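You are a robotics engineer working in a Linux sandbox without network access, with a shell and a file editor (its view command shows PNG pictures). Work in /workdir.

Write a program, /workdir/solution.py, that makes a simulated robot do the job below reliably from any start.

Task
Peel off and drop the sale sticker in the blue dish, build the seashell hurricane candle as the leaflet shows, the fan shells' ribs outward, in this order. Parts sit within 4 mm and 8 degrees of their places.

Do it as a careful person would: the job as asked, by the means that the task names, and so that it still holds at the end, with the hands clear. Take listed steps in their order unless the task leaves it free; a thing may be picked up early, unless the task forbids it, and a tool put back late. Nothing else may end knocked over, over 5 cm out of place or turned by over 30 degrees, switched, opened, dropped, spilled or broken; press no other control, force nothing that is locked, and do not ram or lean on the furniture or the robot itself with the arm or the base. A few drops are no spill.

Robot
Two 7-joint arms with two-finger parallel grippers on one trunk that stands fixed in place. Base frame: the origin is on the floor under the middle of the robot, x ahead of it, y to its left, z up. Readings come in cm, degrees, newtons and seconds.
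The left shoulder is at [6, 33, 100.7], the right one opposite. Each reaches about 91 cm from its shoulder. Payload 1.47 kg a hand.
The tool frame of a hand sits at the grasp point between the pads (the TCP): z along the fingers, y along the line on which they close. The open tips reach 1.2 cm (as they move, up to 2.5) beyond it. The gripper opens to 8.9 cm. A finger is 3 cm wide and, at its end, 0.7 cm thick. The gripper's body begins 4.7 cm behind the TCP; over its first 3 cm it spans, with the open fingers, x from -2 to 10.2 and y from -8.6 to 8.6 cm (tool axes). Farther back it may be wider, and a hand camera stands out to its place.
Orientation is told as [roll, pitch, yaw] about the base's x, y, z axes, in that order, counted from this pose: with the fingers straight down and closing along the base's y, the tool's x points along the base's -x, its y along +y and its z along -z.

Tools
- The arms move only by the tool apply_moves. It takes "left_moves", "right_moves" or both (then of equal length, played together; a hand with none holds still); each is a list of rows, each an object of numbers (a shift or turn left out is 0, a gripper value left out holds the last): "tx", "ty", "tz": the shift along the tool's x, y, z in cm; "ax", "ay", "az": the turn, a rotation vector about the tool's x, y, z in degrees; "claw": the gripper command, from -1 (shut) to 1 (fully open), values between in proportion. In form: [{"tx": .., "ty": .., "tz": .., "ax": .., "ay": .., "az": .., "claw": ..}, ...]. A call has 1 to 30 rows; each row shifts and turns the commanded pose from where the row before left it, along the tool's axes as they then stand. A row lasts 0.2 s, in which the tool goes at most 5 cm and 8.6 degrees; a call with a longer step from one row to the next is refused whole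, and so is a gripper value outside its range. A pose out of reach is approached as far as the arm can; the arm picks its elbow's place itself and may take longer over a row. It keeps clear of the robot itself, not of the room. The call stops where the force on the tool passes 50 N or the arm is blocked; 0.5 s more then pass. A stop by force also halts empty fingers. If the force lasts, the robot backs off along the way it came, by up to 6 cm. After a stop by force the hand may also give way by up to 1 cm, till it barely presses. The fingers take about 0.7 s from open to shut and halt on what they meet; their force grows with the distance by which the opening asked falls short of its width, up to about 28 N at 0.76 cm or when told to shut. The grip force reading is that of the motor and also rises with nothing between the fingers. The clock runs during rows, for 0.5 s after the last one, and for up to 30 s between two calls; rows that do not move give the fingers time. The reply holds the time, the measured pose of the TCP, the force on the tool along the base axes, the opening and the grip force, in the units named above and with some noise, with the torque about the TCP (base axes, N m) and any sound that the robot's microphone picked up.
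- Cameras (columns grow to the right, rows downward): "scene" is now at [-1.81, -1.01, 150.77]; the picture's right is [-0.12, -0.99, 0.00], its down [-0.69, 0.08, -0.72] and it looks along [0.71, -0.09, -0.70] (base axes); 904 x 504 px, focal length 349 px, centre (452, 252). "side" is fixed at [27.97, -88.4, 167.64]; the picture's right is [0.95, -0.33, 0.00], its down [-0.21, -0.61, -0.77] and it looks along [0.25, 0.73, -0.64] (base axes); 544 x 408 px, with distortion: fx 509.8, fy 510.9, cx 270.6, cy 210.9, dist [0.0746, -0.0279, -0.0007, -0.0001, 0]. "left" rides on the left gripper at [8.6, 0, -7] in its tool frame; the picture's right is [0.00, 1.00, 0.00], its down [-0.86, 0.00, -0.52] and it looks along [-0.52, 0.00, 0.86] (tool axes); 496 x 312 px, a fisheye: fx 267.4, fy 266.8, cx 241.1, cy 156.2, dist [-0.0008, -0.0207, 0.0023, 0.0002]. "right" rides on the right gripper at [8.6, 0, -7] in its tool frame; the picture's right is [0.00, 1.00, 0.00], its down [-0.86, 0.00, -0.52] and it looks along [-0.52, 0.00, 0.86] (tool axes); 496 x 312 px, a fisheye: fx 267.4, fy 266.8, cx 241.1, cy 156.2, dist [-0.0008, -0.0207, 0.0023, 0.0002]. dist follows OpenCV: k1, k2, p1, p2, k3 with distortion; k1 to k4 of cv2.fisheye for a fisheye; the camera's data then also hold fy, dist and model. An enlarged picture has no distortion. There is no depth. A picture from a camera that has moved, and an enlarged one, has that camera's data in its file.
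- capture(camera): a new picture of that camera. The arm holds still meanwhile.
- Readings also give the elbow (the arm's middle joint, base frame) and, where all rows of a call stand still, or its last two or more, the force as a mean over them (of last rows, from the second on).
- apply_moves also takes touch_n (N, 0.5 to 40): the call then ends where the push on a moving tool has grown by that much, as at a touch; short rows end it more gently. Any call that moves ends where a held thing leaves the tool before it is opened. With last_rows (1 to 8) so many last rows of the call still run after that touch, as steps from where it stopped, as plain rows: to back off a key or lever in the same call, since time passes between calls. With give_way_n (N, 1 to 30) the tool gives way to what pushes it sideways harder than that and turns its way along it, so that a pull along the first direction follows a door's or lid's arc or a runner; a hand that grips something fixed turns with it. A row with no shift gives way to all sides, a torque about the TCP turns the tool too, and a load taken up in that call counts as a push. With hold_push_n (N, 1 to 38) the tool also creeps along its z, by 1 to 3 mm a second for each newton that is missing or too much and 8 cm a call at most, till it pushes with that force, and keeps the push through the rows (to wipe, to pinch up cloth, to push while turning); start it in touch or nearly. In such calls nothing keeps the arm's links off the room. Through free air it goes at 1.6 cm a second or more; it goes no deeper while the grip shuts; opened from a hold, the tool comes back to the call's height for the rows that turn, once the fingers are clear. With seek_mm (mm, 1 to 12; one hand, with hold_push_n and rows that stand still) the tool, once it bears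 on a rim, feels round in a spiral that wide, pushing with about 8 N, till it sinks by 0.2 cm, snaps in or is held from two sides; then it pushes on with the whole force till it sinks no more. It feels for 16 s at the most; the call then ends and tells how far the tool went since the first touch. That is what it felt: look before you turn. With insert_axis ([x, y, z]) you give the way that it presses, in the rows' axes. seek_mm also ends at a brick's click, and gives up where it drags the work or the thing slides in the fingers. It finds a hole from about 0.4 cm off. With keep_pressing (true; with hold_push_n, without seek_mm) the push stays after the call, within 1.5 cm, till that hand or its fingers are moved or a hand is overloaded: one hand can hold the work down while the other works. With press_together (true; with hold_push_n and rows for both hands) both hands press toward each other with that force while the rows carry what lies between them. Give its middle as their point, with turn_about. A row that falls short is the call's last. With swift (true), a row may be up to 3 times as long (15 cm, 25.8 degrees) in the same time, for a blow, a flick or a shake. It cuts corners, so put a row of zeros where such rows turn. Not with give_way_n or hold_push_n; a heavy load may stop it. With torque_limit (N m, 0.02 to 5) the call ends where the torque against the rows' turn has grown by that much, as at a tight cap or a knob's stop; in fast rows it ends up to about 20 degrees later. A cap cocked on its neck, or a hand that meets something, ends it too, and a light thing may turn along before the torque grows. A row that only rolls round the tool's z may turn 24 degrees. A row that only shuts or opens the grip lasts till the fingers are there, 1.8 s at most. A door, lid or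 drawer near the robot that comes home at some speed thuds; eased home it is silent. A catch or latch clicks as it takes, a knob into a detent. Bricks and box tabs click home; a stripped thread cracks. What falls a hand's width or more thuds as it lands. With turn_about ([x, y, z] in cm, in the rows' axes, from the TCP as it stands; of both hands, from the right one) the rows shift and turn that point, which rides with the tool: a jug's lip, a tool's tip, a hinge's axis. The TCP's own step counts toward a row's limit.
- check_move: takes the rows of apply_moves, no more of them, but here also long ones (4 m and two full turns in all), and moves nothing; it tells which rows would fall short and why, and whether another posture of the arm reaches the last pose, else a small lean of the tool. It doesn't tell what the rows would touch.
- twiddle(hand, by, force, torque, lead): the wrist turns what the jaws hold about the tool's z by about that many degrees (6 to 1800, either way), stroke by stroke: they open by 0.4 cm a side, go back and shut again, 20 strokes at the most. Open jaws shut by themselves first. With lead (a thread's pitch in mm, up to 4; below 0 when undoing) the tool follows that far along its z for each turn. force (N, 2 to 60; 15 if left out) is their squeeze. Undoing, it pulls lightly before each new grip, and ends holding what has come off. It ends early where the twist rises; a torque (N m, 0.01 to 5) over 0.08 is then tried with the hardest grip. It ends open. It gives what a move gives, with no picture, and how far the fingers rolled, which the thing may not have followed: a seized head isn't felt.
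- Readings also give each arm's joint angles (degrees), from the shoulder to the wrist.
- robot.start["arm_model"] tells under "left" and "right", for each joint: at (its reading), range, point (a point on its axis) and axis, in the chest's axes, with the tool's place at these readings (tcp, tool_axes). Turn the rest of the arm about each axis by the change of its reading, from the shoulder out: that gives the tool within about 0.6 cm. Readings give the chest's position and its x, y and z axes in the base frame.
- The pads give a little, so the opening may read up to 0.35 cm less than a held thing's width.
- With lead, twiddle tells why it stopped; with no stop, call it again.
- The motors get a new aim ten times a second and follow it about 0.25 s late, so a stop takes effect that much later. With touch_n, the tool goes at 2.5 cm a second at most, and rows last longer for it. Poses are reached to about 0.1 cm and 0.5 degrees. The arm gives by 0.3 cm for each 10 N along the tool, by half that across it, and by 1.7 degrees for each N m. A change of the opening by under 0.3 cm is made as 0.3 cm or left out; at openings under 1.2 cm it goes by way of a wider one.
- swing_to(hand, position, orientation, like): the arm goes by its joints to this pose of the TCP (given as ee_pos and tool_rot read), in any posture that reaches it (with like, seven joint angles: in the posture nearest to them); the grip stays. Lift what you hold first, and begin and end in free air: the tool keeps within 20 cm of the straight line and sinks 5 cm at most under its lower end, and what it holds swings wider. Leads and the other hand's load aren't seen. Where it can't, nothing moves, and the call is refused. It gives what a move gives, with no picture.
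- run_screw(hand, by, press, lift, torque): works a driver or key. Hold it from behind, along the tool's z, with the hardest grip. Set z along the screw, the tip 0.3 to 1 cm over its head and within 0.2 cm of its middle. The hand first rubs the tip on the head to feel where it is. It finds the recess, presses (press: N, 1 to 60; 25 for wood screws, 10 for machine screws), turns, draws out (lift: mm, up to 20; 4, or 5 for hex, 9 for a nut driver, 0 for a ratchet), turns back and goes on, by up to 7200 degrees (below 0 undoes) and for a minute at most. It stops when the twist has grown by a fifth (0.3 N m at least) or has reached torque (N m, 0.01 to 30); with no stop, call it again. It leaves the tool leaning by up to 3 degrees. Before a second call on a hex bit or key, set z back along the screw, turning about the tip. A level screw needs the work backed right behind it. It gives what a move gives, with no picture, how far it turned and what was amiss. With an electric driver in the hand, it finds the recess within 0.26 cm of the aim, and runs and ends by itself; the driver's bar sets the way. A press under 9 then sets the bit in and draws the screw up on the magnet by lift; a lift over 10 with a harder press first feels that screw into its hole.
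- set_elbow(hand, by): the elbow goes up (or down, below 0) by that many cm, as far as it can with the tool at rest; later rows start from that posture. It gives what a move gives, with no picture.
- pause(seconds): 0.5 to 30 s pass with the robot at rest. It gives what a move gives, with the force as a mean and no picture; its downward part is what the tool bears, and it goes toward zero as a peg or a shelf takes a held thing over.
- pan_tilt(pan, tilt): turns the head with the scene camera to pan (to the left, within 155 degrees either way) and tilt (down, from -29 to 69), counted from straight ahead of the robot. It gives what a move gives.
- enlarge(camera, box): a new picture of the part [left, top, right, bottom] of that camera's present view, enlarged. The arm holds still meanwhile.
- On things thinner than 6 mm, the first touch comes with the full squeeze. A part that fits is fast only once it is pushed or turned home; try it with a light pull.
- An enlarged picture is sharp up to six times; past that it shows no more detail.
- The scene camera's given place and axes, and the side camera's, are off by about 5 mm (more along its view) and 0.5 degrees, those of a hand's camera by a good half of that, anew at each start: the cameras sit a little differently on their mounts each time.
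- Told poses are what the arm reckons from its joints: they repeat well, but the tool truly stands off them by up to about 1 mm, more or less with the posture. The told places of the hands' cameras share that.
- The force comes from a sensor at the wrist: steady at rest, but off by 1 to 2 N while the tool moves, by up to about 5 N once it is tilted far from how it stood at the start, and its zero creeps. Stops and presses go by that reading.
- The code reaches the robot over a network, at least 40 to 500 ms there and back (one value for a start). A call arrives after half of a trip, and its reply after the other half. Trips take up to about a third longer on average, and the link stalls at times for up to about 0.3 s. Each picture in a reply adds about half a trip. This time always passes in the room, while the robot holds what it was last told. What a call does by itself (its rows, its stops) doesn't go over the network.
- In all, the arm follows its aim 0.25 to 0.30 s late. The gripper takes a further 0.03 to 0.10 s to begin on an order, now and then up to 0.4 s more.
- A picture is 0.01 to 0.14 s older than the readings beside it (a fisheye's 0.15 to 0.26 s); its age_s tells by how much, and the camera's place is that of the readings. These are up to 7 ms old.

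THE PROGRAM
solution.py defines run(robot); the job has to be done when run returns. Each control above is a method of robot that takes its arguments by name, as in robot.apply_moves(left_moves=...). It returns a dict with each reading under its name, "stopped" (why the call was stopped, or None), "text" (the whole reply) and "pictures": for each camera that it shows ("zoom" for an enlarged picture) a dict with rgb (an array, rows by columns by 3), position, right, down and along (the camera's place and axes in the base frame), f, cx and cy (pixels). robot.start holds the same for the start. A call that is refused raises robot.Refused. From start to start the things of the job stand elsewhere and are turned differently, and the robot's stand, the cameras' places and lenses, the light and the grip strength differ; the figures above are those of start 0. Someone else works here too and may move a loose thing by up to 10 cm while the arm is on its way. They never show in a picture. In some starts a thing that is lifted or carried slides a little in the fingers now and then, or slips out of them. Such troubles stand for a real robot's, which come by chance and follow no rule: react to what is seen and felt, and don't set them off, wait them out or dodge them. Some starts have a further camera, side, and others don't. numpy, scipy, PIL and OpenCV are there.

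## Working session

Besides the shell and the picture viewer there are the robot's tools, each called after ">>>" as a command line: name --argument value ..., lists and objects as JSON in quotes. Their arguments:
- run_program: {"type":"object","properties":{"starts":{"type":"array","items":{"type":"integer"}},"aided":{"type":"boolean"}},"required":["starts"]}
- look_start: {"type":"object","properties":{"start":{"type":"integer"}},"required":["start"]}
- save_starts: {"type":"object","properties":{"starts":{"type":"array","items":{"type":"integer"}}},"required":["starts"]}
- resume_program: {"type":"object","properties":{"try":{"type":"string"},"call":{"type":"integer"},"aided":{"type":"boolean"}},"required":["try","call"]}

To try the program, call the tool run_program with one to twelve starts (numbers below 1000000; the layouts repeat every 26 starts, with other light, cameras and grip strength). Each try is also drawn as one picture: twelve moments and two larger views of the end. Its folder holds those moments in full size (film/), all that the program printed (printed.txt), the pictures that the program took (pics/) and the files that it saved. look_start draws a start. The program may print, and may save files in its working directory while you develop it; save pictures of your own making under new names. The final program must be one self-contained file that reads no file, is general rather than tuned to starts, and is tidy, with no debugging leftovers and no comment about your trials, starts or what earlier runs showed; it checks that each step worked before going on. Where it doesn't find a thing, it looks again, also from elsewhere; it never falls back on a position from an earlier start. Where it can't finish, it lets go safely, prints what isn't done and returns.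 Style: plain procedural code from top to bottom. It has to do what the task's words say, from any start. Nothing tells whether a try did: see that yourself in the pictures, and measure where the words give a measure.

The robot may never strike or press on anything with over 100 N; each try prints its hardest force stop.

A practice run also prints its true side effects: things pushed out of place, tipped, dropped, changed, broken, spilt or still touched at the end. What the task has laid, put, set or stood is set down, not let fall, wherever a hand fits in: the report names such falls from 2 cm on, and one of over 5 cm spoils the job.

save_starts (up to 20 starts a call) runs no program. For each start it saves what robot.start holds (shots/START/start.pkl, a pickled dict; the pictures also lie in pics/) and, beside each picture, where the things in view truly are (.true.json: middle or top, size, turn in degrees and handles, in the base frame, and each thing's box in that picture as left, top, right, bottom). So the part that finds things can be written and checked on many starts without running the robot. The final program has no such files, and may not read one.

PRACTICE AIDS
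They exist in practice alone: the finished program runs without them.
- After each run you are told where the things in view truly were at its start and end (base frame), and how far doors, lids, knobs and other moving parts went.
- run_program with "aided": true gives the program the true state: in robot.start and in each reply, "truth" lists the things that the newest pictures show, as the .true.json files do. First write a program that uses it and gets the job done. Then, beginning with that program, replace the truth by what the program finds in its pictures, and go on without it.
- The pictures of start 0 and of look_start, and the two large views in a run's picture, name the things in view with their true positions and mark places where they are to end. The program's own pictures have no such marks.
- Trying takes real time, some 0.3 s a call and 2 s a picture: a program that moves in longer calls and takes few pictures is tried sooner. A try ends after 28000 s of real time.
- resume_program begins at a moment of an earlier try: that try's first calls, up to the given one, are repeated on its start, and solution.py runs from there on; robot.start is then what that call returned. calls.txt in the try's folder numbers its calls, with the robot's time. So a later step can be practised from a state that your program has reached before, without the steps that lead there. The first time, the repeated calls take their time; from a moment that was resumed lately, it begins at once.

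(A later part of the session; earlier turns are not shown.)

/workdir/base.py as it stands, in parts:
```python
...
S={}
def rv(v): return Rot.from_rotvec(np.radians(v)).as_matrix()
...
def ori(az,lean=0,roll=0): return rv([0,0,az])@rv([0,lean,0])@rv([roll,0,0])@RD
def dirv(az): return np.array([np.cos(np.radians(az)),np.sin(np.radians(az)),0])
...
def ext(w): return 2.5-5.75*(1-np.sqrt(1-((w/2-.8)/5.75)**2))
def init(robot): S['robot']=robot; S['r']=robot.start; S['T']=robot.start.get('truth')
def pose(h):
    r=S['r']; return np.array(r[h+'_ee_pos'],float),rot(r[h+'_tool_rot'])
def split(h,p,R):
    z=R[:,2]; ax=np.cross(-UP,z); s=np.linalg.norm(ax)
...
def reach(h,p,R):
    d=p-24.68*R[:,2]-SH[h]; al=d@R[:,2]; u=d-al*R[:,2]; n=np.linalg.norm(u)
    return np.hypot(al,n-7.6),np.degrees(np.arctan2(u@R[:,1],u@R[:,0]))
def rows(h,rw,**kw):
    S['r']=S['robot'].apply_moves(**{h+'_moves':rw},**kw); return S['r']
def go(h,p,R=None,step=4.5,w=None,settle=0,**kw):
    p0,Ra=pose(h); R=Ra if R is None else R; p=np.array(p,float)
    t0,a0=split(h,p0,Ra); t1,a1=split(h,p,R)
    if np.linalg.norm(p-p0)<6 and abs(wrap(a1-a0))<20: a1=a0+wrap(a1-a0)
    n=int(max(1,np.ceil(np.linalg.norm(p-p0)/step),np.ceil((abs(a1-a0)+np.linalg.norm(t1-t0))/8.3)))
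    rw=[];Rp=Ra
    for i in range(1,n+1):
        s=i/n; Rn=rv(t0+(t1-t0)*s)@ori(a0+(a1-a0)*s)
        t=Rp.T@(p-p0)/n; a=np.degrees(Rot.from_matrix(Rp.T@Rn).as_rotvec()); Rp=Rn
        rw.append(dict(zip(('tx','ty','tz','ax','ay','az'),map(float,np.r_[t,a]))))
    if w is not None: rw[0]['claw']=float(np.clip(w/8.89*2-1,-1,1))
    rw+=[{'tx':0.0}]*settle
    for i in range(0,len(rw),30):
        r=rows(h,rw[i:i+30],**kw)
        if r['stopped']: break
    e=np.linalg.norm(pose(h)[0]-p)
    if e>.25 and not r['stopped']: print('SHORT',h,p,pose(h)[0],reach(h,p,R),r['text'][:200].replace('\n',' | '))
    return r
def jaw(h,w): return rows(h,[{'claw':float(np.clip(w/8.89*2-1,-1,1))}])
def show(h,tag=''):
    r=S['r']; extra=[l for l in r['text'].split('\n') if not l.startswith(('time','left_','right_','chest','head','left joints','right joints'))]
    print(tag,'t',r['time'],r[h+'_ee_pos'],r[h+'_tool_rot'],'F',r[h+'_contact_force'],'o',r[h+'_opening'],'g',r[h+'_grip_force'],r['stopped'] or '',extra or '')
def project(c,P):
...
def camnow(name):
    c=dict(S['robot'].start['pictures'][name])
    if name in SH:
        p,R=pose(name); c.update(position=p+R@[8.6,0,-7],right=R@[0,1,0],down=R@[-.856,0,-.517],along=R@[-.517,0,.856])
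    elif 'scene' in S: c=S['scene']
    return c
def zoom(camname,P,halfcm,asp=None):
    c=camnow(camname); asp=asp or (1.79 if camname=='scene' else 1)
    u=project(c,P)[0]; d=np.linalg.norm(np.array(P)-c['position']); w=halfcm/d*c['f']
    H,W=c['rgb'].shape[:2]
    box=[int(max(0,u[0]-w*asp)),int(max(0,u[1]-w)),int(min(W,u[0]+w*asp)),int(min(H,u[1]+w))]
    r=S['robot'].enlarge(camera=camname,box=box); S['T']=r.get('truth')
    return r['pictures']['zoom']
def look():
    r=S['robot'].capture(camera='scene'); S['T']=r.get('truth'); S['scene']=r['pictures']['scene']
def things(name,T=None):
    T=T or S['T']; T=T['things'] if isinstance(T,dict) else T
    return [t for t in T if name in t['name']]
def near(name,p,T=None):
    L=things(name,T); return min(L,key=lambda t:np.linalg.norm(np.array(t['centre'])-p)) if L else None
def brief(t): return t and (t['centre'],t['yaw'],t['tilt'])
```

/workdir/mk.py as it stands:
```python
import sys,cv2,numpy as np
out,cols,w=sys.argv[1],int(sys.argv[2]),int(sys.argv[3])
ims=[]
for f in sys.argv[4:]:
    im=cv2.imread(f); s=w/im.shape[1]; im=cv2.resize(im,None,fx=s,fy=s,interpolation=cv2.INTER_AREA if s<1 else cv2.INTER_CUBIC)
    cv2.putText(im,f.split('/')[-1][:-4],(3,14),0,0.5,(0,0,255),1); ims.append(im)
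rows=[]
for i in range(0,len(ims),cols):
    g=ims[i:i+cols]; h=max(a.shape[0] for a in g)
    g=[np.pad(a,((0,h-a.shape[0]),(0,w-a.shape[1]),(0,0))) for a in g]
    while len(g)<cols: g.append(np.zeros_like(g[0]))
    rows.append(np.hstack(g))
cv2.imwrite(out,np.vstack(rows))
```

View /workdir/v/a.png

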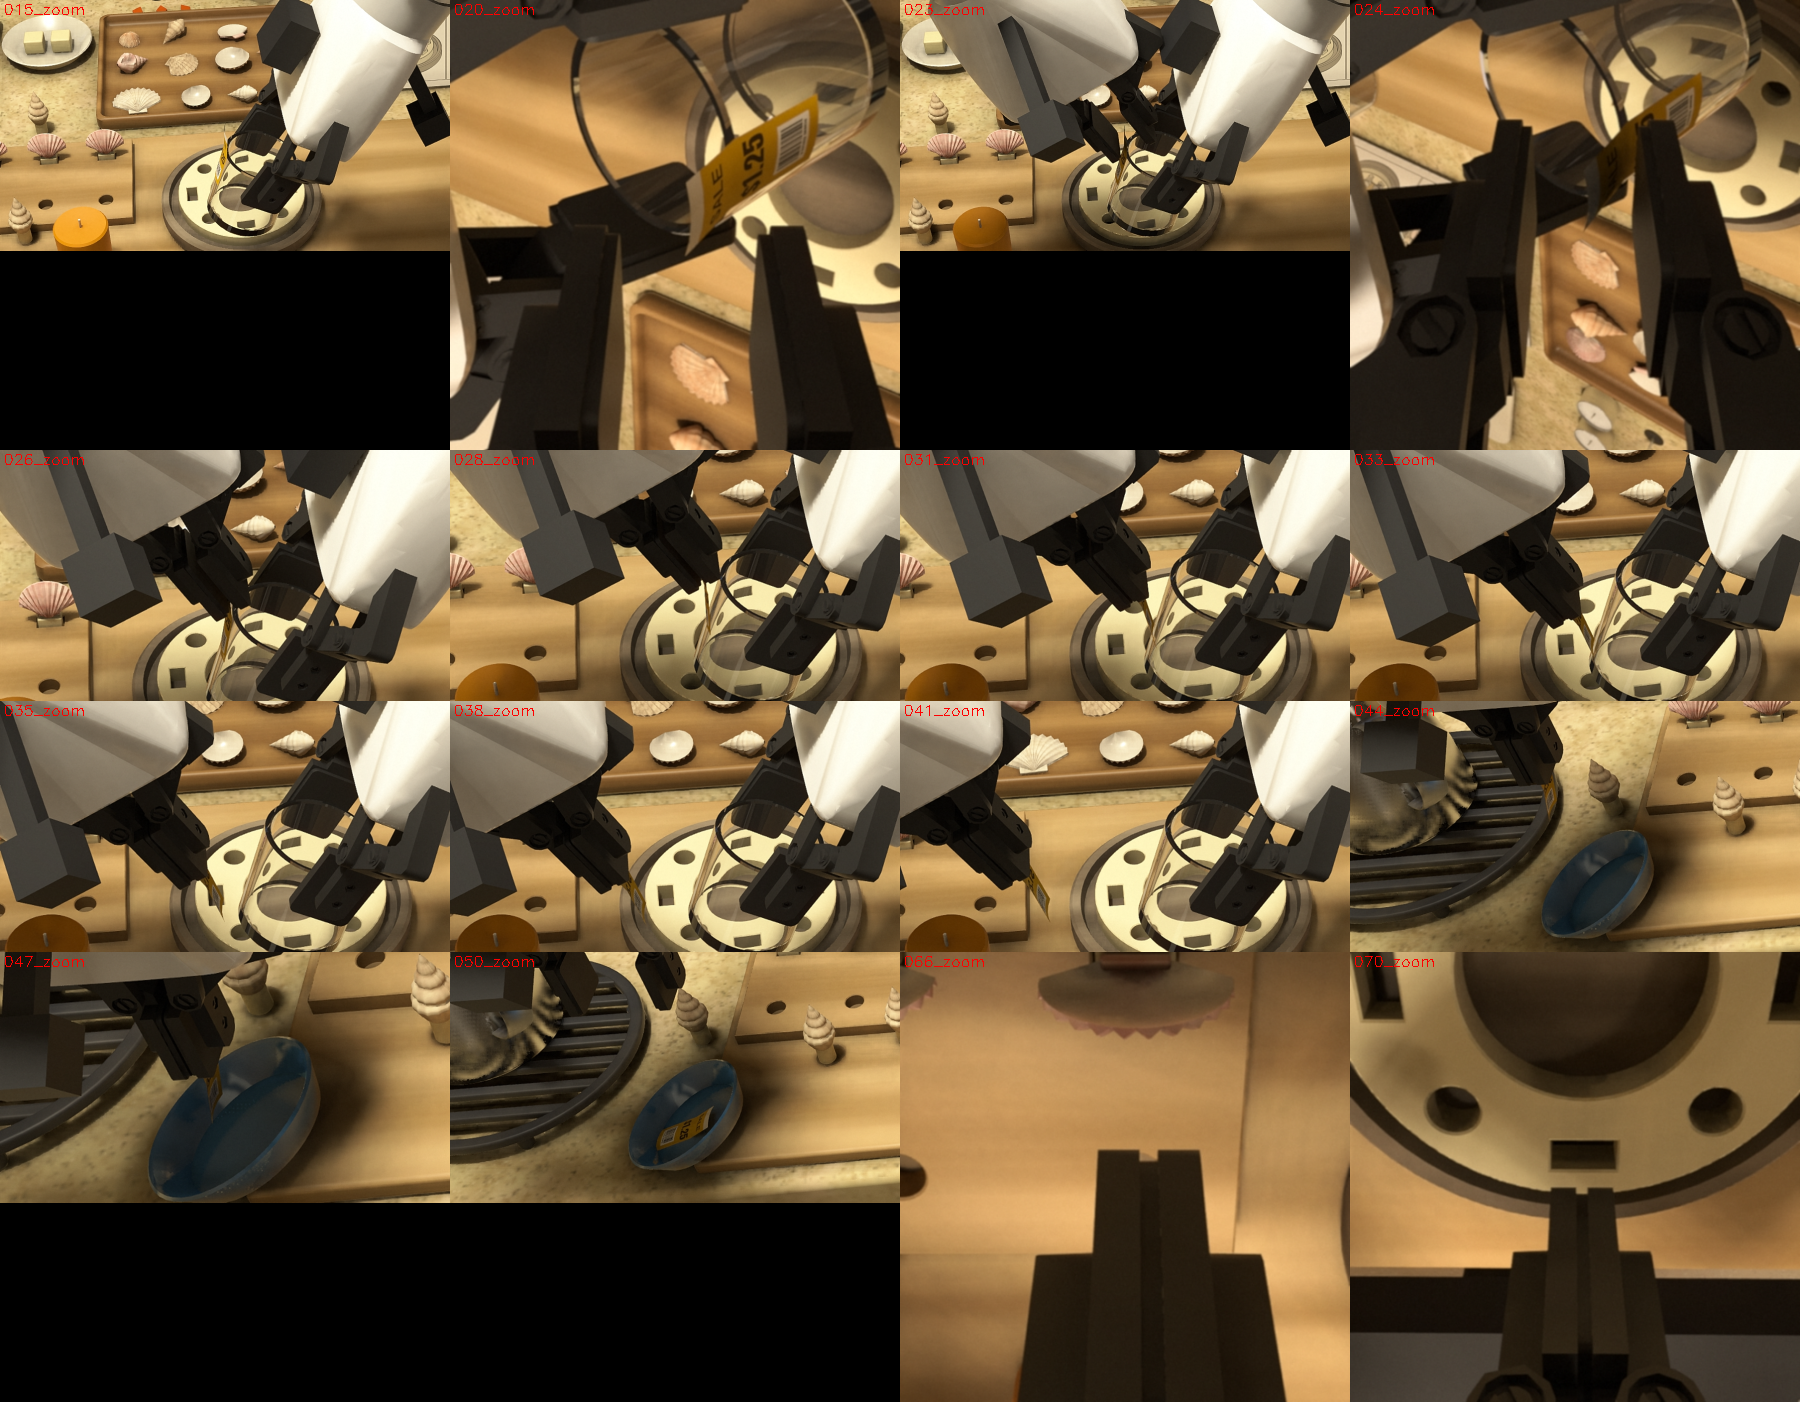

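```bash
cd /workdir; awk '$2>70 && $2<84' runs/008_start0/calls.txt; python3 - <<'E'
s=open('base.py').read()
s=s.replace("def init(robot): S['robot']=robot; S['r']=robot.start; S['T']=robot.start.get('truth')","""def init(robot):
    S['robot']=robot; S['r']=robot.start; S['T']=robot.start.get('truth'); S['pics']=dict(robot.start['pictures'])
    for c in('left','right','scene'):
        if c not in S['pics']: S['pics'].update(robot.capture(camera=c)['pictures'])""")
s=s.replace("c=dict(S['robot'].start['pictures'][name])","c=dict(S['pics'][name])")
s=s.replace("'left joints','right joints'))]","'left joints','right joints','stopped'))]").replace("r['stopped'] or '',extra","(r['stopped'] or '')[:70],extra")
s=s.replace("if e>.25 and not r['stopped']: print('SHORT',h,p,pose(h)[0],reach(h,p,R),r['text'][:200].replace('\\n',' | '))","if e>.25 and not r['stopped']: print('SHORT',h,p,pose(h)[0],np.array(reach(h,p,R)))")
open('base.py','w').write(s)
E
cat > ex4.py <<'E'
def cur(name,p): return brief(near(name,p,S['r']['truth']))
def run(robot):
    init(robot); look(); T0=S['T']
    bed=np.array(things('wax bed',T0)[0]['centre'])
    fans=sorted([np.array(t['centre']) for t in things('fan shell',T0)],key=lambda c:c[1])
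    for k,(f,sa,err) in enumerate(zip(fans,(180,90,0,270),((0,0),(.1,0),(0,.2),(.2,-.2)))):
        best=min(((max(abs(reach('left',f,ori(a))[1]),abs(reach('left',bed,ori(a+sa-180))[1])),a) for a in(90,270)))
        a=best[1]; R=ori(a); p=np.r_[f[:2],92.2+2.5+2.5]
        go('left',p+[0,0,7],R,w=2.4); go('left',p+[0,0,2.5],R);go('left',p,R,touch_n=5); show('left','fan down'); jaw('left',0); show('left','grip')
        go('left',p+[0,0,2],step=.5); go('left',p+[0,0,7],settle=1); zoom('left',pose('left')[0]-[0,0,3.5],3); print(pose('left')[0],cur('fan shell',p+[0,0,4]))
        q=bed+dirv(sa)*4.55+[err[0],err[1],0]; q[2]=p[2]+1.2; Rq=ori(a+sa-180)
        go('left',q+[0,0,5],Rq); go('left',q+[0,0,1.7],Rq,settle=2); show('left','hover'); zoom('left',q-[0,0,3],5); print(q,cur('fan shell',q))
        zoom('scene',q-[0,0,3],4)
        go('left',q-[0,0,.3],Rq,step=.2,touch_n=3); show('left','ins');print(cur('fan shell',q))
        if pose('left')[0][2]>q[2]+.4:
            rows('left',[{'tx':0}]*5,hold_push_n=6,seek_mm=4); show('left','seek');print(cur('fan shell',q))
        jaw('left',2.2); go('left',q+[0,0,6]); print(cur('fan shell',q),cur('wax bed',q))
    sp=sorted([np.array(t['centre']) for t in things('spiral',T0)],key=lambda c:c[0])
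    for k,(f,sa,err,h) in enumerate(zip(sp,(45,135,225,315),((0,0),(.1,0),(0,.2),(.2,-.2)),(2.2,2.2,1.8,2.4))):
        R=ori(-90); p=np.r_[f[:2],f[2]-2.8+h+2.5]
        go('left',p+[0,0,8],R,w=3.4); go('left',p+[0,0,3.8],R);go('left',p,R,touch_n=5); show('left','sp down'); jaw('left',0); show('left','grip'); print(cur('spiral',p))
        go('left',p+[0,0,2],step=.5); go('left',p+[0,0,10],settle=1); zoom('left',pose('left')[0]-[0,0,3.5],3); print(pose('left')[0],cur('spiral',p+[0,0,7]))
        q=bed+dirv(sa)*4.55+[err[0],err[1],0]; q[2]=93.4+h+2.5
        Rq=ori(min((sa+90,sa-90),key=lambda a:abs(reach('left',q,ori(a))[1])))
        go('left',q+[0,0,7],Rq); go('left',q+[0,0,1.7],Rq,settle=2); show('left','hover'); zoom('left',q-[0,0,3],5); print(q,cur('spiral',q))
        zoom('scene',q-[0,0,3],4)
        go('left',q-[0,0,.3],Rq,step=.2,touch_n=3); show('left','ins');print(cur('spiral',q))
        if pose('left')[0][2]>q[2]+.4:
            rows('left',[{'tx':0}]*5,hold_push_n=6,seek_mm=4); show('left','seek');print(cur('spiral',q))
        jaw('left',2.8); go('left',q+[0,0,6]); print(cur('spiral',q),cur('wax bed',q))
    go('left',[35,30,115],ori(-30))
    g=np.array(things('small glass',T0)[0]['centre']); R=ori(90); p=np.r_[g[:2],98.4-1.5+ext(5.6)]
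    go('right',p+[0,0,8],R,w=7); go('right',p,R,touch_n=5); jaw('right',0); show('right','glass'); go('right',p+[0,0,8],settle=1); zoom('right',p+[0,0,3],5)
    q=np.r_[bed[:2],p[2]+1.2]; go('right',q+[0,0,7]); go('right',q+[0,0,1.7],settle=2); zoom('right',q-[0,0,6],7); zoom('scene',q-[0,0,5],6); print(cur('small glass',q))
    go('right',q-[0,0,.3],step=.2,touch_n=3); show('right','ins'); print(cur('small glass',q))
    if pose('right')[0][2]>q[2]+.4:
        rows('right',[{'tx':0}]*5,hold_push_n=6,seek_mm=4); show('right','seek');print(cur('small glass',q))
    jaw('right',6.4); go('right',q+[0,0,8]); go('right',[35,-30,115],ori(30))
    c=np.array(things('candle',T0)[0]['centre']); R=ori(-90); p=np.r_[c[:2],99.7-1.3+ext(4.5)]
    go('left',p+[0,0,6],R,w=6); go('left',p,R,touch_n=5); jaw('left',4.3); show('left','candle'); go('left',p+[0,0,8.5],settle=1); zoom('left',p+[0,0,3],5)
    q=np.r_[bed[:2],p[2]+1.2+.6]; go('left',q+[0,0,6.5],settle=2); zoom('left',q-[0,0,2],7); zoom('scene',q-[0,0,2],6); print(cur('candle',q))
    go('left',q-[0,0,.6],step=.4,touch_n=3); show('left','ins'); print(cur('candle',q))
    jaw('left',5.5); go('left',q+[0,0,5]); go('left',[30,40,118],ori(0))
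    ch=np.array(things('chimney',T0)[0]['centre']); print(things('chimney',T0))
    zoom('scene',ch,10)
    axis=np.array([0,-np.sin(np.radians(8)),np.cos(np.radians(8))]); Q=rv([8,0,0])
    R=Q@ori(90); p=ch+axis*6+np.array([-6.25,0,0])
    go('right',p+axis*6,R,w=3,settle=2); zoom('right',ch+axis*5,10); go('right',p,R,touch_n=4); show('right','chim down'); jaw('right',0); show('right','grip'); print(cur('chimney',p))
    go('right',p+[0,0,3],step=.5); go('right',p+[0,0,11],ori(90),settle=2); show('right','up');print(cur('chimney',p)); zoom('right',ch+[0,0,11],10)
    q=np.r_[bed[:2]+[-6.25,0],93.4+12]; go('right',q+[0,0,10],settle=2); show('right','over'); print(cur('chimney',q));zoom('scene',bed+[0,0,12],13)
    go('right',q+[0,0,6],step=.5,touch_n=3,settle=2); zoom('scene',bed+[0,0,8],11)
    go('right',q-[0,0,.6],step=.5,touch_n=3); show('right','ins'); print(cur('chimney',q)); jaw('right',1.5); go('right',q+[0,0,5]); go('right',[28,-42,120],ori(0)); zoom('scene',bed+[0,0,5],9)
E
cat base.py ex4.py > solution.py
```

```text
42 71.1 s apply_moves
43 72.8 s apply_moves
44 73.9 s apply_moves
45 75.3 s apply_moves
46 78.4 s apply_moves
47 83.4 s apply_moves
```

>>> resume_program --try "008_start0" --call 46 --aided true

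```text
start 0: the program ran to its end; ended at 376 s after 168 calls; force stops 0; side effects: none; picture: runs/009_start0/film.png
truly, at the start (base frame, cm): sale sticker middle [42.2, -21.3, 97.9], turned -132.0 degrees; blue dish middle [45.6, 27.4, 93.1], turned 4.0 degrees; wax bed middle [53.8, -6.0, 93.4], turned -90.0 degrees; pink fan shell middle [61.2, 23.5, 94.4], turned -90.0 degrees; brown spiral shell middle [54.6, 29.1, 93.8], turned -178.0 degrees; pink fan shell middle [61.2, 17.9, 94.4], turned -90.0 degrees; brown spiral shell middle [68.1, 13.8, 93.8], turned -176.0 degrees; pink fan shell middle [61.2, 12.3, 94.4], turned -90.0 degrees; brown spiral shell middle [51.8, 14.0, 95.0], turned -135.0 degrees; pink fan shell middle [61.2, 6.7, 94.4], turned -90.0 degrees; brown spiral shell middle [50.7, 19.4, 95.0], turned -113.0 degrees; small glass middle [44.4, -23.3, 95.3], turned -132.0 degrees; tall orange candle middle [46.8, 8.0, 95.9], turned -90.0 degrees; glass chimney middle [60.5, -40.7, 97.8], turned -64.0 degrees; project board middle [53.8, -6.0, 92.1], turned -90.0 degrees; wax pouring pitcher middle [54.0, 42.0, 99.1], turned -130.0 degrees
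truly, at the end (base frame, cm): sale sticker middle [45.5, 28.2, 92.5], turned 179.0 degrees; blue dish middle [45.7, 27.5, 93.0], turned 4.0 degrees; wax bed middle [53.8, -6.1, 93.4], turned -93.0 degrees; pink fan shell middle [53.6, -10.8, 95.6], turned -3.0 degrees; brown spiral shell middle [50.3, -9.2, 96.2], turned -136.0 degrees; pink fan shell middle [58.5, -6.4, 95.6], turned 87.0 degrees; brown spiral shell middle [56.8, -9.5, 96.2], turned -40.0 degrees; pink fan shell middle [54.0, -1.4, 95.6], turned 177.0 degrees; brown spiral shell middle [50.7, -2.7, 96.2], turned -3.0 degrees; pink fan shell middle [49.1, -5.9, 95.6], turned -93.0 degrees; brown spiral shell middle [57.1, -3.1, 96.2], turned -71.0 degrees; small glass middle [53.7, -6.0, 96.5], turned -133.0 degrees; tall orange candle middle [53.6, -5.9, 97.8], turned -90.0 degrees; glass chimney middle [53.8, -6.3, 99.4], turned -66.0 degrees; wax pouring pitcher middle [54.0, 42.0, 99.1], turned -130.0 degrees; trivet middle [54.0, 42.0, 91.9], turned -90.0 degrees
truly, parts that move: kettle switch turns from 0 (shut) to 14 (open) degrees: 0 at the start, 0 to 0 on the way, 0 at the end; kitchen scale tare button slides from 0 (shut) to 2 (open) mm: -0 at the start, -0 to -0 on the way, -0 at the end
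103.9], -175.0, 0)
SHORT left [ 57.22  -9.42 105.3 ] [ 58.72  -5.93 105.21] [65.78 84.63]
hover t 280.2 [57.23, -9.34, 100.04] [-0.1, 0.2, -135.0] F [0.0, -0.2, -0.1] o 2.09 g 27.9  
[57.22 -9.42 98.3 ] ([57.2, -9.4, 97.9], -40.0, 0)
ins t 282.4 [57.18, -9.42, 99.49] [-0.1, 0.2, -135.0] F [-0.1, 0.3, 0.7] o 2.09 g 28.3 stopped in row 6 (left hand): the force on the tool changed by as much 
([57.2, -9.4, 97.4], -40.0, 0)
seek t 291.4 [57.57, -9.55, 98.26] [-0.1, 0.0, -135.1] F [0.3, 0.1, 1.2] o 2.09 g 27.9 stopped in row 5 (left hand): it sank and bears again, or is held from ['the left tool went since the first touch: [0.35, -0.14, -1.19]']
([57.6, -9.5, 96.2], -40.0, 10)
SHORT left [ 57.22  -9.42 104.3 ] [ 57.21  -9.36 103.51] [65.38 84.53]
([57.6, -9.6, 96.2], -40.0, 9) ([54.2, -6.3, 93.4], -93.0, 0)
glass t 308.9 [44.41, -23.25, 99.04] [0.3, -0.3, -90.0] F [-0.4, -0.3, 0.1] o 5.59 g 27.8  
([53.7, -6.1, 98.3], -132.0, 0)
ins t 315.9 [53.8, -6.02, 101.46] [0.3, -0.3, -90.0] F [-0.2, -0.4, 0.3] o 5.59 g 27.1 stopped in row 6 (right hand): the force on the tool changed by as muc 
([53.7, -6.1, 97.7], -132.0, 0)
seek t 321.9 [54.09, -6.08, 100.29] [0.6, -1.1, -90.1] F [-0.2, -0.7, -0.1] o 5.59 g 27.9 stopped in row 5 (right hand): it sank and bears again, or is held fro ['the right tool went since the first touch: [0.24, -0.04, -1.18]']
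([54.0, -6.1, 96.5], -132.0, 1)
candle t 335.5 [46.81, 7.88, 100.66] [0.1, -0.1, 90.1] F [-0.3, 0.3, 0.4] o 4.48 g 17.9  
([53.8, -6.0, 104.4], -90.0, 1)
ins t 343.6 [53.76, -5.93, 102.56] [-0.2, 0.1, 90.1] F [-0.2, -0.1, 0.4] o 4.48 g 18.1 stopped in row 18 (left hand): the force on the tool changed by as muc 
([53.8, -5.8, 97.9], -90.0, 0)
[{'name': 'glass chimney', 'centre': [60.5, -40.7, 97.8], 'size': [12.8, 12.8, 12.0], 'yaw': -64.0, 'tilt': 8, 'foot_top_z': [90.8, 104.8]}]
chim down t 355.9 [54.24, -41.63, 103.72] [-0.3, 8.0, -90.0] F [-0.7, -0.7, -0.3] o 3.04 g 0.0  
grip t 357.2 [54.25, -41.65, 103.72] [-0.5, 8.0, -90.1] F [0.0, -1.5, 0.0] o 0.57 g 27.6  
([60.2, -40.8, 97.9], -65.0, 8)
up t 360.7 [54.2, -41.5, 114.7] [0.0, -0.2, -90.1] F [-0.6, -0.4, -3.8] o 0.53 g 26.9  
([60.2, -41.4, 108.9], -65.0, 1)
over t 363.8 [47.46, -5.95, 115.35] [0.1, -0.1, -90.1] F [-0.7, -0.6, -3.6] o 0.53 g 26.7  
([53.4, -6.0, 109.5], -65.0, 1)
ins t 370.3 [47.56, -6.0, 106.24] [0.6, -0.2, -90.1] F [-0.4, -1.2, -3.1] o 0.53 g 27.2 stopped in row 14 (right hand): the force on the tool changed by as mu 
([53.6, -6.0, 100.5], -65.0, 0)
```

```bash
cd /workdir; D=$(ls -d runs/* | tail -1); echo $D; cut -c1-230 $D/printed.txt | head -100
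```

```text
runs/009_start0
fan down t 86.3 [61.18, 6.67, 97.21] [0.3, 0.3, 90.0] F [0.1, 0.3, 0.1] o 2.39 g 0.0  
grip t 87.4 [61.13, 6.64, 97.23] [0.0, 0.0, 90.0] F [-0.9, 0.2, 0.1] o 0.76 g 27.9  
[ 61.11   6.7  104.16] ([61.2, 6.7, 101.4], -90.0, 1)
hover t 93.2 [49.23, -6.07, 100.15] [0.0, 0.0, 90.1] F [0.3, 0.1, 0.1] o 0.76 g 27.8  
[49.25 -6.   98.4 ] ([49.3, -6.0, 97.3], -90.0, 1)
ins t 95.2 [49.22, -6.03, 99.48] [0.0, 0.0, 90.1] F [0.1, 0.4, 0.2] o 0.76 g 28.1 stopped in row 5 (left hand): the force on the tool changed by as much 
([49.3, -6.0, 96.7], -90.0, 1)
seek t 98.9 [49.13, -6.14, 98.43] [0.1, -0.3, 89.7] F [-0.3, 0.3, 0.7] o 0.76 g 27.8 stopped in row 5 (left hand): it sank and bears again, or is held from ['the left tool went since the first touch: [-0.06, -0.1, -1.07]']
([49.2, -6.1, 95.6], -90.0, 1)
([49.3, -6.1, 95.6], -90.0, 0) ([53.9, -6.1, 93.4], -90.0, 0)
fan down t 108.9 [61.18, 12.32, 97.16] [0.0, 0.1, -89.8] F [0.1, 0.2, 0.1] o 2.43 g 0.0  
grip t 110.1 [61.16, 12.31, 97.14] [-0.1, 0.0, -89.8] F [-0.6, 0.2, 0.2] o 0.76 g 27.5  
[ 61.16  12.26 104.19] ([61.3, 12.2, 101.5], -90.0, 1)
hover t 117.5 [53.91, -1.41, 100.18] [-0.1, 0.0, 180.0] F [-0.2, 0.4, -0.3] o 0.76 g 27.0  
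[53.9  -1.45 98.4 ] ([53.9, -1.5, 97.4], 180.0, 1)
ins t 120.0 [53.93, -1.28, 99.19] [-0.2, 0.0, -180.0] F [-0.2, 0.7, 0.2] o 0.76 g 28.0 stopped in row 7 (left hand): the force on the tool changed by as much 
([53.9, -1.4, 96.5], -180.0, 1)
seek t 138.2 [53.92, -1.33, 98.31] [0.3, 0.2, 179.6] F [2.5, 0.4, 5.1] o 0.76 g 28.1  ['the left tool went since the first touch: [-0.02, 0.07, 0.0]']
([53.9, -1.5, 95.6], 180.0, 2)
SHORT left [ 53.9   -1.45 104.4 ] [ 53.82  -1.54 104.04] [58.57 35.33]
([53.9, -1.6, 95.6], 180.0, 0) ([54.0, -6.3, 93.4], -91.0, 0)
fan down t 146.6 [61.22, 17.83, 97.14] [0.2, -0.1, -90.1] F [0.3, 0.1, 0.2] o 2.43 g 0.0  
grip t 147.8 [61.19, 17.91, 97.09] [0.1, 0.0, -90.1] F [-1.0, -0.1, 0.1] o 0.76 g 27.4  
[ 61.21  17.87 104.22] ([61.3, 17.8, 101.6], -90.0, 1)
hover t 157.4 [58.27, -5.8, 100.2] [0.1, 0.0, 89.7] F [0.0, 0.2, -0.2] o 0.76 g 27.8  
[58.35 -5.8  98.4 ] ([58.2, -5.8, 97.6], 90.0, 1)
ins t 159.7 [58.4, -5.82, 99.46] [0.1, 0.0, 89.7] F [0.3, 0.4, 0.4] o 0.76 g 27.9 stopped in row 6 (left hand): the force on the tool changed by as much 
([58.3, -5.8, 96.8], 90.0, 1)
seek t 165.8 [58.19, -6.19, 98.26] [-0.3, 0.2, 90.0] F [0.1, -0.1, 0.4] o 0.76 g 27.9 stopped in row 5 (left hand): it sank and bears again, or is held from ['the left tool went since the first touch: [-0.21, -0.38, -1.2]']
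([58.1, -6.2, 95.6], 90.0, 1)
([58.1, -6.2, 95.6], 90.0, 0) ([53.3, -6.3, 93.4], -90.0, 0)
fan down t 172.8 [61.2, 23.49, 97.22] [-0.2, -0.3, 90.0] F [-0.1, 0.0, 0.4] o 2.47 g 0.0  
grip t 174.1 [61.2, 23.5, 97.22] [-0.1, 0.2, 90.0] F [-0.1, 0.1, 0.3] o 0.76 g 28.0  
[ 61.22  23.47 104.23] ([61.3, 23.4, 101.4], -90.0, 1)
hover t 181.1 [53.93, -10.83, 100.06] [0.3, -0.1, 179.9] F [0.1, 0.3, -0.1] o 0.76 g 27.6  
[ 54.   -10.75  98.4 ] ([53.9, -10.7, 97.3], 0.0, 1)
ins t 183.2 [53.95, -10.77, 99.61] [0.2, -0.1, 179.9] F [0.0, 0.3, 0.6] o 0.76 g 28.2 stopped in row 5 (left hand): the force on the tool changed by as much 
([54.0, -10.7, 96.8], 0.0, 1)
seek t 191.1 [53.57, -10.71, 98.42] [0.4, -0.1, -179.7] F [-0.1, 0.1, 0.4] o 0.76 g 28.1 stopped in row 5 (left hand): it sank and bears again, or is held from ['the left tool went since the first touch: [-0.37, 0.1, -1.2]']
([53.6, -10.6, 95.6], 0.0, 1)
([53.6, -10.6, 95.6], 0.0, 0) ([53.4, -5.9, 93.4], -89.0, 0)
sp down t 199.3 [50.67, 19.4, 96.97] [0.2, 0.1, 90.0] F [0.2, -0.2, 0.3] o 3.34 g 0.1  
grip t 200.5 [50.67, 19.4, 97.01] [0.1, 0.1, 90.0] F [0.3, -0.1, 0.5] o 2.09 g 28.3  
([50.7, 19.4, 95.0], -114.0, 2)
[ 50.68  19.38 106.87] ([50.7, 19.4, 104.9], -114.0, 2)
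hover t 207.2 [57.0, -2.77, 99.72] [0.2, -0.2, 135.0] F [0.1, 0.3, 0.3] o 2.09 g 27.6  
[57.02 -2.78 98.1 ] ([57.0, -2.8, 97.7], -69.0, 2)
ins t 209.1 [57.0, -2.79, 99.37] [0.2, -0.2, 135.0] F [0.2, -0.1, 0.5] o 2.09 g 27.7 stopped in row 4 (left hand): the force on the tool changed by as much 
([57.0, -2.8, 97.4], -69.0, 2)
seek t 213.1 [56.86, -2.78, 98.2] [0.1, 0.1, 135.0] F [0.1, -0.1, 0.5] o 2.09 g 27.5 stopped in row 5 (left hand): it sank and bears again, or is held from ['the left tool went since the first touch: [-0.17, 0.01, -1.19]']
([56.8, -2.8, 96.2], -69.0, 2)
([56.9, -2.7, 96.2], -69.0, 0) ([53.6, -6.0, 93.4], -90.0, 0)
sp down t 221.0 [51.83, 13.98, 96.94] [0.0, 0.1, 90.1] F [-0.1, 0.1, 0.4] o 3.38 g 0.0  
grip t 222.3 [51.84, 13.97, 96.94] [0.0, 0.1, 90.1] F [0.1, 0.0, 0.5] o 2.05 g 27.7  
([51.8, 14.0, 95.0], -135.0, 1)
[ 51.75  14.01 106.95] ([51.8, 14.0, 105.0], -135.0, 1)
hover t 231.9 [50.66, -2.81, 99.81] [-0.1, -0.1, -134.7] F [0.0, -0.1, 0.4] o 2.05 g 28.0  
[50.68 -2.78 98.1 ] ([50.6, -2.9, 97.8], 1.0, 1)
ins t 234.1 [50.64, -2.8, 99.3] [-0.1, -0.1, -134.7] F [-0.3, 0.0, 0.5] o 2.05 g 28.0 stopped in row 5 (left hand): the force on the tool changed by as much 
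([50.6, -2.8, 97.3], 1.0, 1)
seek t 237.8 [50.54, -2.7, 98.16] [0.1, -0.3, -135.2] F [0.0, 0.1, 0.5] o 2.05 g 28.3 stopped in row 5 (left hand): it sank and bears again, or is held from ['the left tool went since the first touch: [-0.12, 0.08, -1.12]']
([50.5, -2.8, 96.2], 0.0, 0)
([50.5, -2.8, 96.2], 0.0, 0) ([53.7, -6.0, 93.4], -90.0, 0)
sp down t 247.3 [54.57, 29.07, 95.2] [0.1, -0.2, 90.1] F [0.1, 0.1, 0.4] o 3.38 g 0.0  
grip t 248.3 [54.57, 29.09, 95.21] [0.1, -0.2, 90.1] F [0.1, 0.2, 0.7] o 2.09 g 27.9  
([54.6, 29.1, 93.8], -178.0, 0)
[ 54.58  29.07 105.29] ([54.6, 29.1, 103.9], -178.0, 0)
hover t 255.5 [50.64, -8.93, 99.36] [0.0, -0.2, 135.3] F [0.2, 0.1, 0.2] o 2.09 g 27.7  
[50.58 -9.02 97.7 ] ([50.6, -8.9, 98.0], -133.0, 0)
ins t 257.8 [50.58, -9.12, 98.62] [0.0, -0.2, 135.2] F [-0.5, 0.0, 0.4] o 2.09 g 28.4 stopped in row 6 (left hand): the force on the tool changed by as much 
([50.6, -9.1, 97.2], -133.0, 0)
seek t 261.1 [50.51, -9.01, 97.6] [-0.1, -0.1, 134.7] F [-0.4, 0.6, 1.1] o 2.09 g 27.8 stopped in row 5 (left hand): it sank and bears again, or is held from ['the left tool went since the first touch: [0.0, 0.13, -0.89]']
([50.5, -9.0, 96.2], -134.0, 0)
([50.5, -9.0, 96.2], -134.0, 0) ([53.8, -5.7, 93.4], -90.0, 0)
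sp down t 269.7 [68.07, 13.83, 95.88] [0.1, 0.0, 90.0] F [0.1, 0.3, -0.1] o 3.38 g 0.0  
grip t 271.7 [68.09, 13.82, 95.89] [-0.2, 0.1, 90.0] F [0.1, 0.2, 1.6] o 2.09 g 28.1  
([68.1, 13.8, 93.8], -175.0, 0)
[ 68.15  13.69 105.97] ([68.2, 13.7, 103.9], -175.0, 0)
SHORT left [ 57.22  -9.42 105.3 ] [ 58.72  -5.93 105.21] [65.78 84.63]
hover t 280.2 [57.23, -9.34, 100.04] [-0.1, 0.2, -135.0] F [0.0, -0.2, -0.1] o 2.09 g 27.9  
[57.22 -9.42 98.3 ] ([57.2, -9.4, 97.9], -40.0, 0)
ins t 282.4 [57.18, -9.42, 99.49] [-0.1, 0.2, -135.0] F [-0.1, 0.3, 0.7] o 2.09 g 28.3 stopped in row 6 (left hand): the force on the tool changed by as much 
([57.2, -9.4, 97.4], -40.0, 0)
seek t 291.4 [57.57, -9.55, 98.26] [-0.1, 0.0, -135.1] F [0.3, 0.1, 1.2] o 2.09 g 27.9 stopped in row 5 (left hand): it sank and bears again, or is held from ['the left tool went since the first touch: [0.35, -0.14, -1.19]']
([57.6, -9.5, 96.2], -40.0, 10)
SHORT left [ 57.22  -9.42 104.3 ] [ 57.21  -9.36 103.51] [65.38 84.53]
([57.6, -9.6, 96.2], -40.0, 9) ([54.2, -6.3, 93.4], -93.0, 0)
glass t 308.9 [44.41, -23.25, 99.04] [0.3, -0.3, -90.0] F [-0.4, -0.3, 0.1] o 5.59 g 27.8  
([53.7, -6.1, 98.3], -132.0, 0)
ins t 315.9 [53.8, -6.02, 101.46] [0.3, -0.3, -90.0] F [-0.2, -0.4, 0.3] o 5.59 g 27.1 stopped in row 6 (right hand): the force on the tool changed by as muc 
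([53.7, -6.1, 97.7], -132.0, 0)
seek t 321.9 [54.09, -6.08, 100.29] [0.6, -1.1, -90.1] F [-0.2, -0.7, -0.1] o 5.59 g 27.9 stopped in row 5 (right hand): it sank and bears again, or is held fro ['the right tool went since the first touch: [0.24, -0.04, -1.18]']
([54.0, -6.1, 96.5], -132.0, 1)
candle t 335.5 [46.81, 7.88, 100.66] [0.1, -0.1, 90.1] F [-0.3, 0.3, 0.4] o 4.48 g 17.9  
([53.8, -6.0, 104.4], -90.0, 1)
ins t 343.6 [53.76, -5.93, 102.56] [-0.2, 0.1, 90.1] F [-0.2, -0.1, 0.4] o 4.48 g 18.1 stopped in row 18 (left hand): the force on the tool changed by as muc 
([53.8, -5.8, 97.9], -90.0, 0)
[{'name': 'glass chimney', 'centre': [60.5, -40.7, 97.8], 'size': [12.8, 12.8, 12.0], 'yaw': -64.0, 'tilt': 8, 'foot_top_z': [90.8, 104.8]}]
chim down t 355.9 [54.24, -41.63, 103.72] [-0.3, 8.0, -90.0] F [-0.7, -0.7, -0.3] o 3.04 g 0.0  
grip t 357.2 [54.25, -41.65, 103.72] [-0.5, 8.0, -90.1] F [0.0, -1.5, 0.0] o 0.57 g 27.6  
```

```bash
cd /workdir; awk '$2>90 && $2<97' runs/009_start0/calls.txt; cat > ex5.py <<'E'
def cur(name,p): return brief(near(name,p,S['r']['truth']))
def run(robot):
    init(robot); look()
    q=np.array([49.25,-6,98.4]); R=ori(270)
    go('left',q+[0,0,1.7],R,settle=2)
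    for k in range(14):
        rows('left',[{'tz':.15 if k else .3},{'tx':0},{'tx':0}]); r=S['r']; print(k,r['left_ee_pos'],r['left_contact_force'],cur('fan shell',q),cur('wax bed',q))
    for k in range(4):
        rows('left',[{'tz':-.4},{'tx':0},{'tx':0}]); r=S['r']; print(k,r['left_ee_pos'],r['left_contact_force'],cur('fan shell',q),cur('wax bed',q))
    for err in ((.1,0),(-.1,0),(0,.12),(.2,0),(0,-.2),(.15,.15)):
        go('left',pose('left')[0]+[0,0,1]); b=np.array(cur('wax bed',q)[0]); q=b+[-4.55+err[0],err[1],5]
        go('left',q+[0,0,1.6],R,settle=2); print(err,cur('fan shell',q))
        go('left',q-[0,0,.5],R,step=.3,touch_n=12); r=S['r'];print('   ',r['time'],r['left_ee_pos'],r['left_contact_force'],cur('fan shell',q),cur('wax bed',q))
        go('left',pose('left')[0]+[0,0,1])
E
cat base.py ex5.py > solution.py; P=runs/009_start0/pics; ls $P/*zoom.png | wc -l;  python3 mk.py v/a.png 6 330 $(ls $P/*zoom.png | sed -n '14,16p;20,22p;26,28p;35,46p')
```

```text
56 90.2 s apply_moves
57 90.3 s enlarge
58 91.9 s apply_moves
59 93.2 s apply_moves
60 93.3 s enlarge
61 93.5 s enlarge
62 95.2 s apply_moves
36
```

View /workdir/v/a.png

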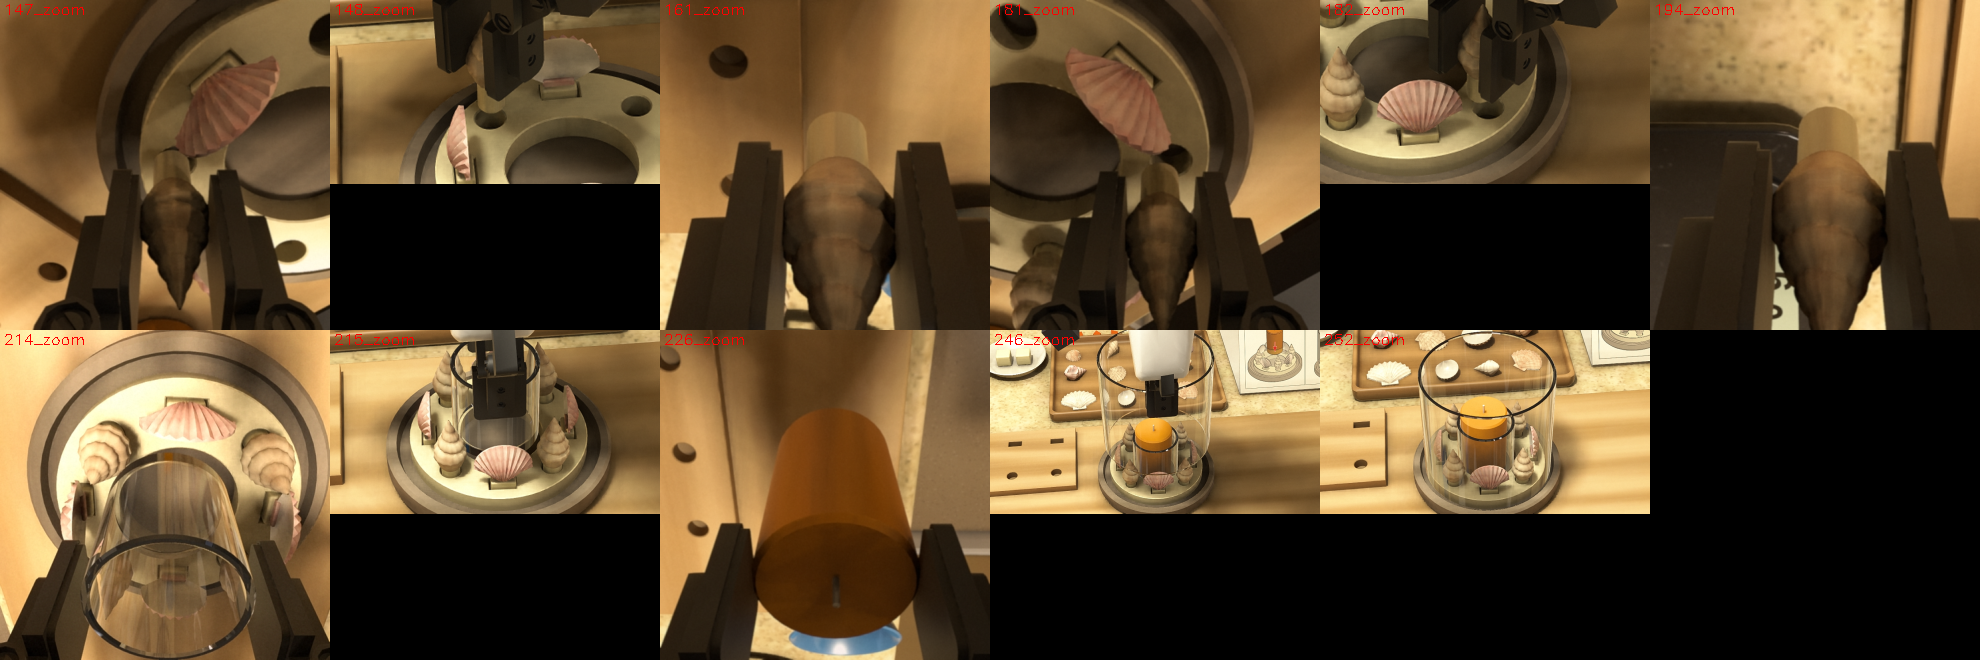

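>>> resume_program --try "009_start0" --call 59 --aided true

```text
start 0: the program ran to its end; ended at 149 s after 47 calls; force stops 0; side effects: fan shell is still touched; picture: runs/010_start0/film.png
truly, at the start (base frame, cm): sale sticker middle [42.2, -21.3, 97.9], turned -132.0 degrees; blue dish middle [45.6, 27.4, 93.1], turned 4.0 degrees; wax bed middle [53.8, -6.0, 93.4], turned -90.0 degrees; pink fan shell middle [61.2, 23.5, 94.4], turned -90.0 degrees; brown spiral shell middle [54.6, 29.1, 93.8], turned -178.0 degrees; pink fan shell middle [61.2, 17.9, 94.4], turned -90.0 degrees; brown spiral shell middle [68.1, 13.8, 93.8], turned -176.0 degrees; pink fan shell middle [61.2, 12.3, 94.4], turned -90.0 degrees; brown spiral shell middle [51.8, 14.0, 95.0], turned -135.0 degrees; pink fan shell middle [61.2, 6.7, 94.4], turned -90.0 degrees; brown spiral shell middle [50.7, 19.4, 95.0], turned -113.0 degrees; small glass middle [44.4, -23.3, 95.3], turned -132.0 degrees; tall orange candle middle [46.8, 8.0, 95.9], turned -90.0 degrees; glass chimney middle [60.5, -40.7, 97.8], turned -64.0 degrees; project board middle [53.8, -6.0, 92.1], turned -90.0 degrees; wax pouring pitcher middle [54.0, 42.0, 99.1], turned -130.0 degrees
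truly, at the end (base frame, cm): sale sticker middle [45.4, 28.1, 92.5], turned 179.0 degrees; blue dish middle [45.6, 27.4, 93.1], turned 4.0 degrees; wax bed middle [54.2, -6.1, 93.4], turned -90.0 degrees; pink fan shell middle [61.2, 23.5, 94.4], turned -90.0 degrees; brown spiral shell middle [54.6, 29.1, 93.8], turned -178.0 degrees; pink fan shell middle [61.2, 17.9, 94.4], turned -90.0 degrees; brown spiral shell middle [68.1, 13.8, 93.8], turned -176.0 degrees; pink fan shell middle [61.2, 12.3, 94.4], turned -90.0 degrees; brown spiral shell middle [51.8, 14.0, 95.0], turned -135.0 degrees; pink fan shell middle [49.9, -6.0, 97.8], turned -90.0 degrees; brown spiral shell middle [50.7, 19.4, 95.0], turned -113.0 degrees; small glass middle [44.4, -23.3, 95.3], turned -132.0 degrees; tall orange candle middle [46.8, 8.0, 95.9], turned -90.0 degrees; glass chimney middle [60.5, -40.7, 97.8], turned -64.0 degrees; project board middle [53.8, -6.0, 92.1], turned -90.0 degrees; whelk shell middle [71.0, -7.8, 92.3], turned 64.0 degrees
], -90.0, 1) ([53.8, -6.0, 93.4], -90.0, 0)
3 [49.21, -6.06, 99.5] [-1.2, 0.6, 3.7] ([49.3, -6.1, 96.7], -90.0, 1) ([53.8, -6.0, 93.4], -90.0, 0)
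4 [49.19, -6.07, 99.48] [-1.6, 0.9, 5.0] ([49.3, -6.1, 96.7], -90.0, 1) ([53.8, -6.0, 93.4], -90.0, 0)
5 [49.15, -6.11, 99.46] [-2.5, 1.6, 7.6] ([49.3, -6.1, 96.7], -90.0, 1) ([53.8, -6.0, 93.4], -90.0, 0)
6 [49.25, -6.06, 98.91] [-0.5, 0.4, -0.1] ([49.4, -6.0, 96.1], -90.0, 1) ([54.0, -6.0, 93.4], -90.0, 0)
7 [49.24, -6.07, 98.68] [0.1, 0.0, 0.1] ([49.4, -6.0, 95.9], -90.0, 1) ([54.0, -6.0, 93.4], -90.0, 0)
8 [49.23, -6.07, 98.58] [0.0, 0.1, 0.3] ([49.4, -6.0, 95.8], -90.0, 1) ([54.0, -6.0, 93.4], -90.0, 0)
9 [49.25, -6.07, 98.42] [-0.3, 0.0, 0.9] ([49.4, -6.0, 95.6], -90.0, 1) ([54.0, -6.0, 93.4], -90.0, 0)
10 [49.25, -6.07, 98.42] [-0.4, 0.1, 2.7] ([49.4, -6.0, 95.6], -90.0, 1) ([54.0, -6.0, 93.4], -90.0, 0)
11 [49.25, -6.08, 98.42] [-1.2, 0.8, 5.5] ([49.4, -6.0, 95.6], -90.0, 1) ([54.0, -6.0, 93.4], -90.0, 0)
12 [49.25, -6.09, 98.42] [-1.6, 1.2, 6.7] ([49.4, -6.1, 95.6], -90.0, 1) ([54.0, -6.0, 93.4], -90.0, 0)
13 [49.25, -6.1, 98.42] [-2.5, 1.9, 9.4] ([49.4, -6.1, 95.6], -90.0, 1) ([54.1, -6.0, 93.4], -90.0, 0)
0 [49.26, -6.11, 98.42] [-0.7, 0.5, 4.1] ([49.4, -6.1, 95.6], -90.0, 1) ([54.1, -6.0, 93.4], -90.0, 0)
1 [49.24, -6.05, 98.61] [0.0, 0.1, -0.1] ([49.3, -6.0, 95.8], -90.0, 1) ([54.1, -6.0, 93.4], -90.0, 0)
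2 [49.26, -6.06, 99.03] [-0.1, 0.4, -0.1] ([49.4, -6.1, 96.2], -90.0, 1) ([54.1, -6.0, 93.4], -90.0, 0)
3 [49.25, -6.07, 99.44] [-0.2, -0.1, -0.2] ([49.3, -6.0, 96.6], -90.0, 1) ([54.1, -6.0, 93.4], -90.0, 0)
(0.1, 0) ([49.8, -6.0, 97.2], -90.0, 1)
    122.5 [49.66, -6.04, 99.62] [0.1, 0.0, 0.5] ([49.8, -6.0, 96.8], -90.0, 2) ([54.1, -6.0, 93.4], -90.0, 0)
(-0.1, 0) ([49.5, -6.0, 97.2], -90.0, 1)
    127.3 [49.43, -6.01, 99.46] [0.0, 0.2, 0.0] ([49.5, -6.0, 96.7], -90.0, 1) ([54.1, -6.1, 93.4], -90.0, 0)
(0, 0.12) ([49.6, -6.0, 97.2], -90.0, 1)
    132.6 [49.51, -5.96, 99.51] [-0.8, 0.4, 0.2] ([49.6, -5.9, 96.7], -90.0, 1) ([54.1, -6.1, 93.4], -90.0, 0)
(0.2, 0) ([49.9, -6.2, 97.3], -90.0, 1)
    137.8 [49.75, -6.19, 99.61] [0.2, 0.2, 0.6] ([49.9, -6.2, 96.8], -90.0, 2) ([54.1, -6.1, 93.4], -90.0, 0)
(0, -0.2) ([49.7, -6.3, 97.2], -90.0, 1)
    142.8 [49.57, -6.29, 99.54] [-0.7, 0.7, 0.4] ([49.7, -6.3, 96.8], -90.0, 2) ([54.2, -6.1, 93.4], -90.0, 0)
(0.15, 0.15) ([49.9, -6.0, 97.2], -90.0, 1)
    147.7 [49.8, -6.06, 99.6] [0.1, 0.1, 0.5] ([49.9, -6.0, 96.8], -90.0, 2) ([54.2, -6.1, 93.4], -90.0, 0)
```

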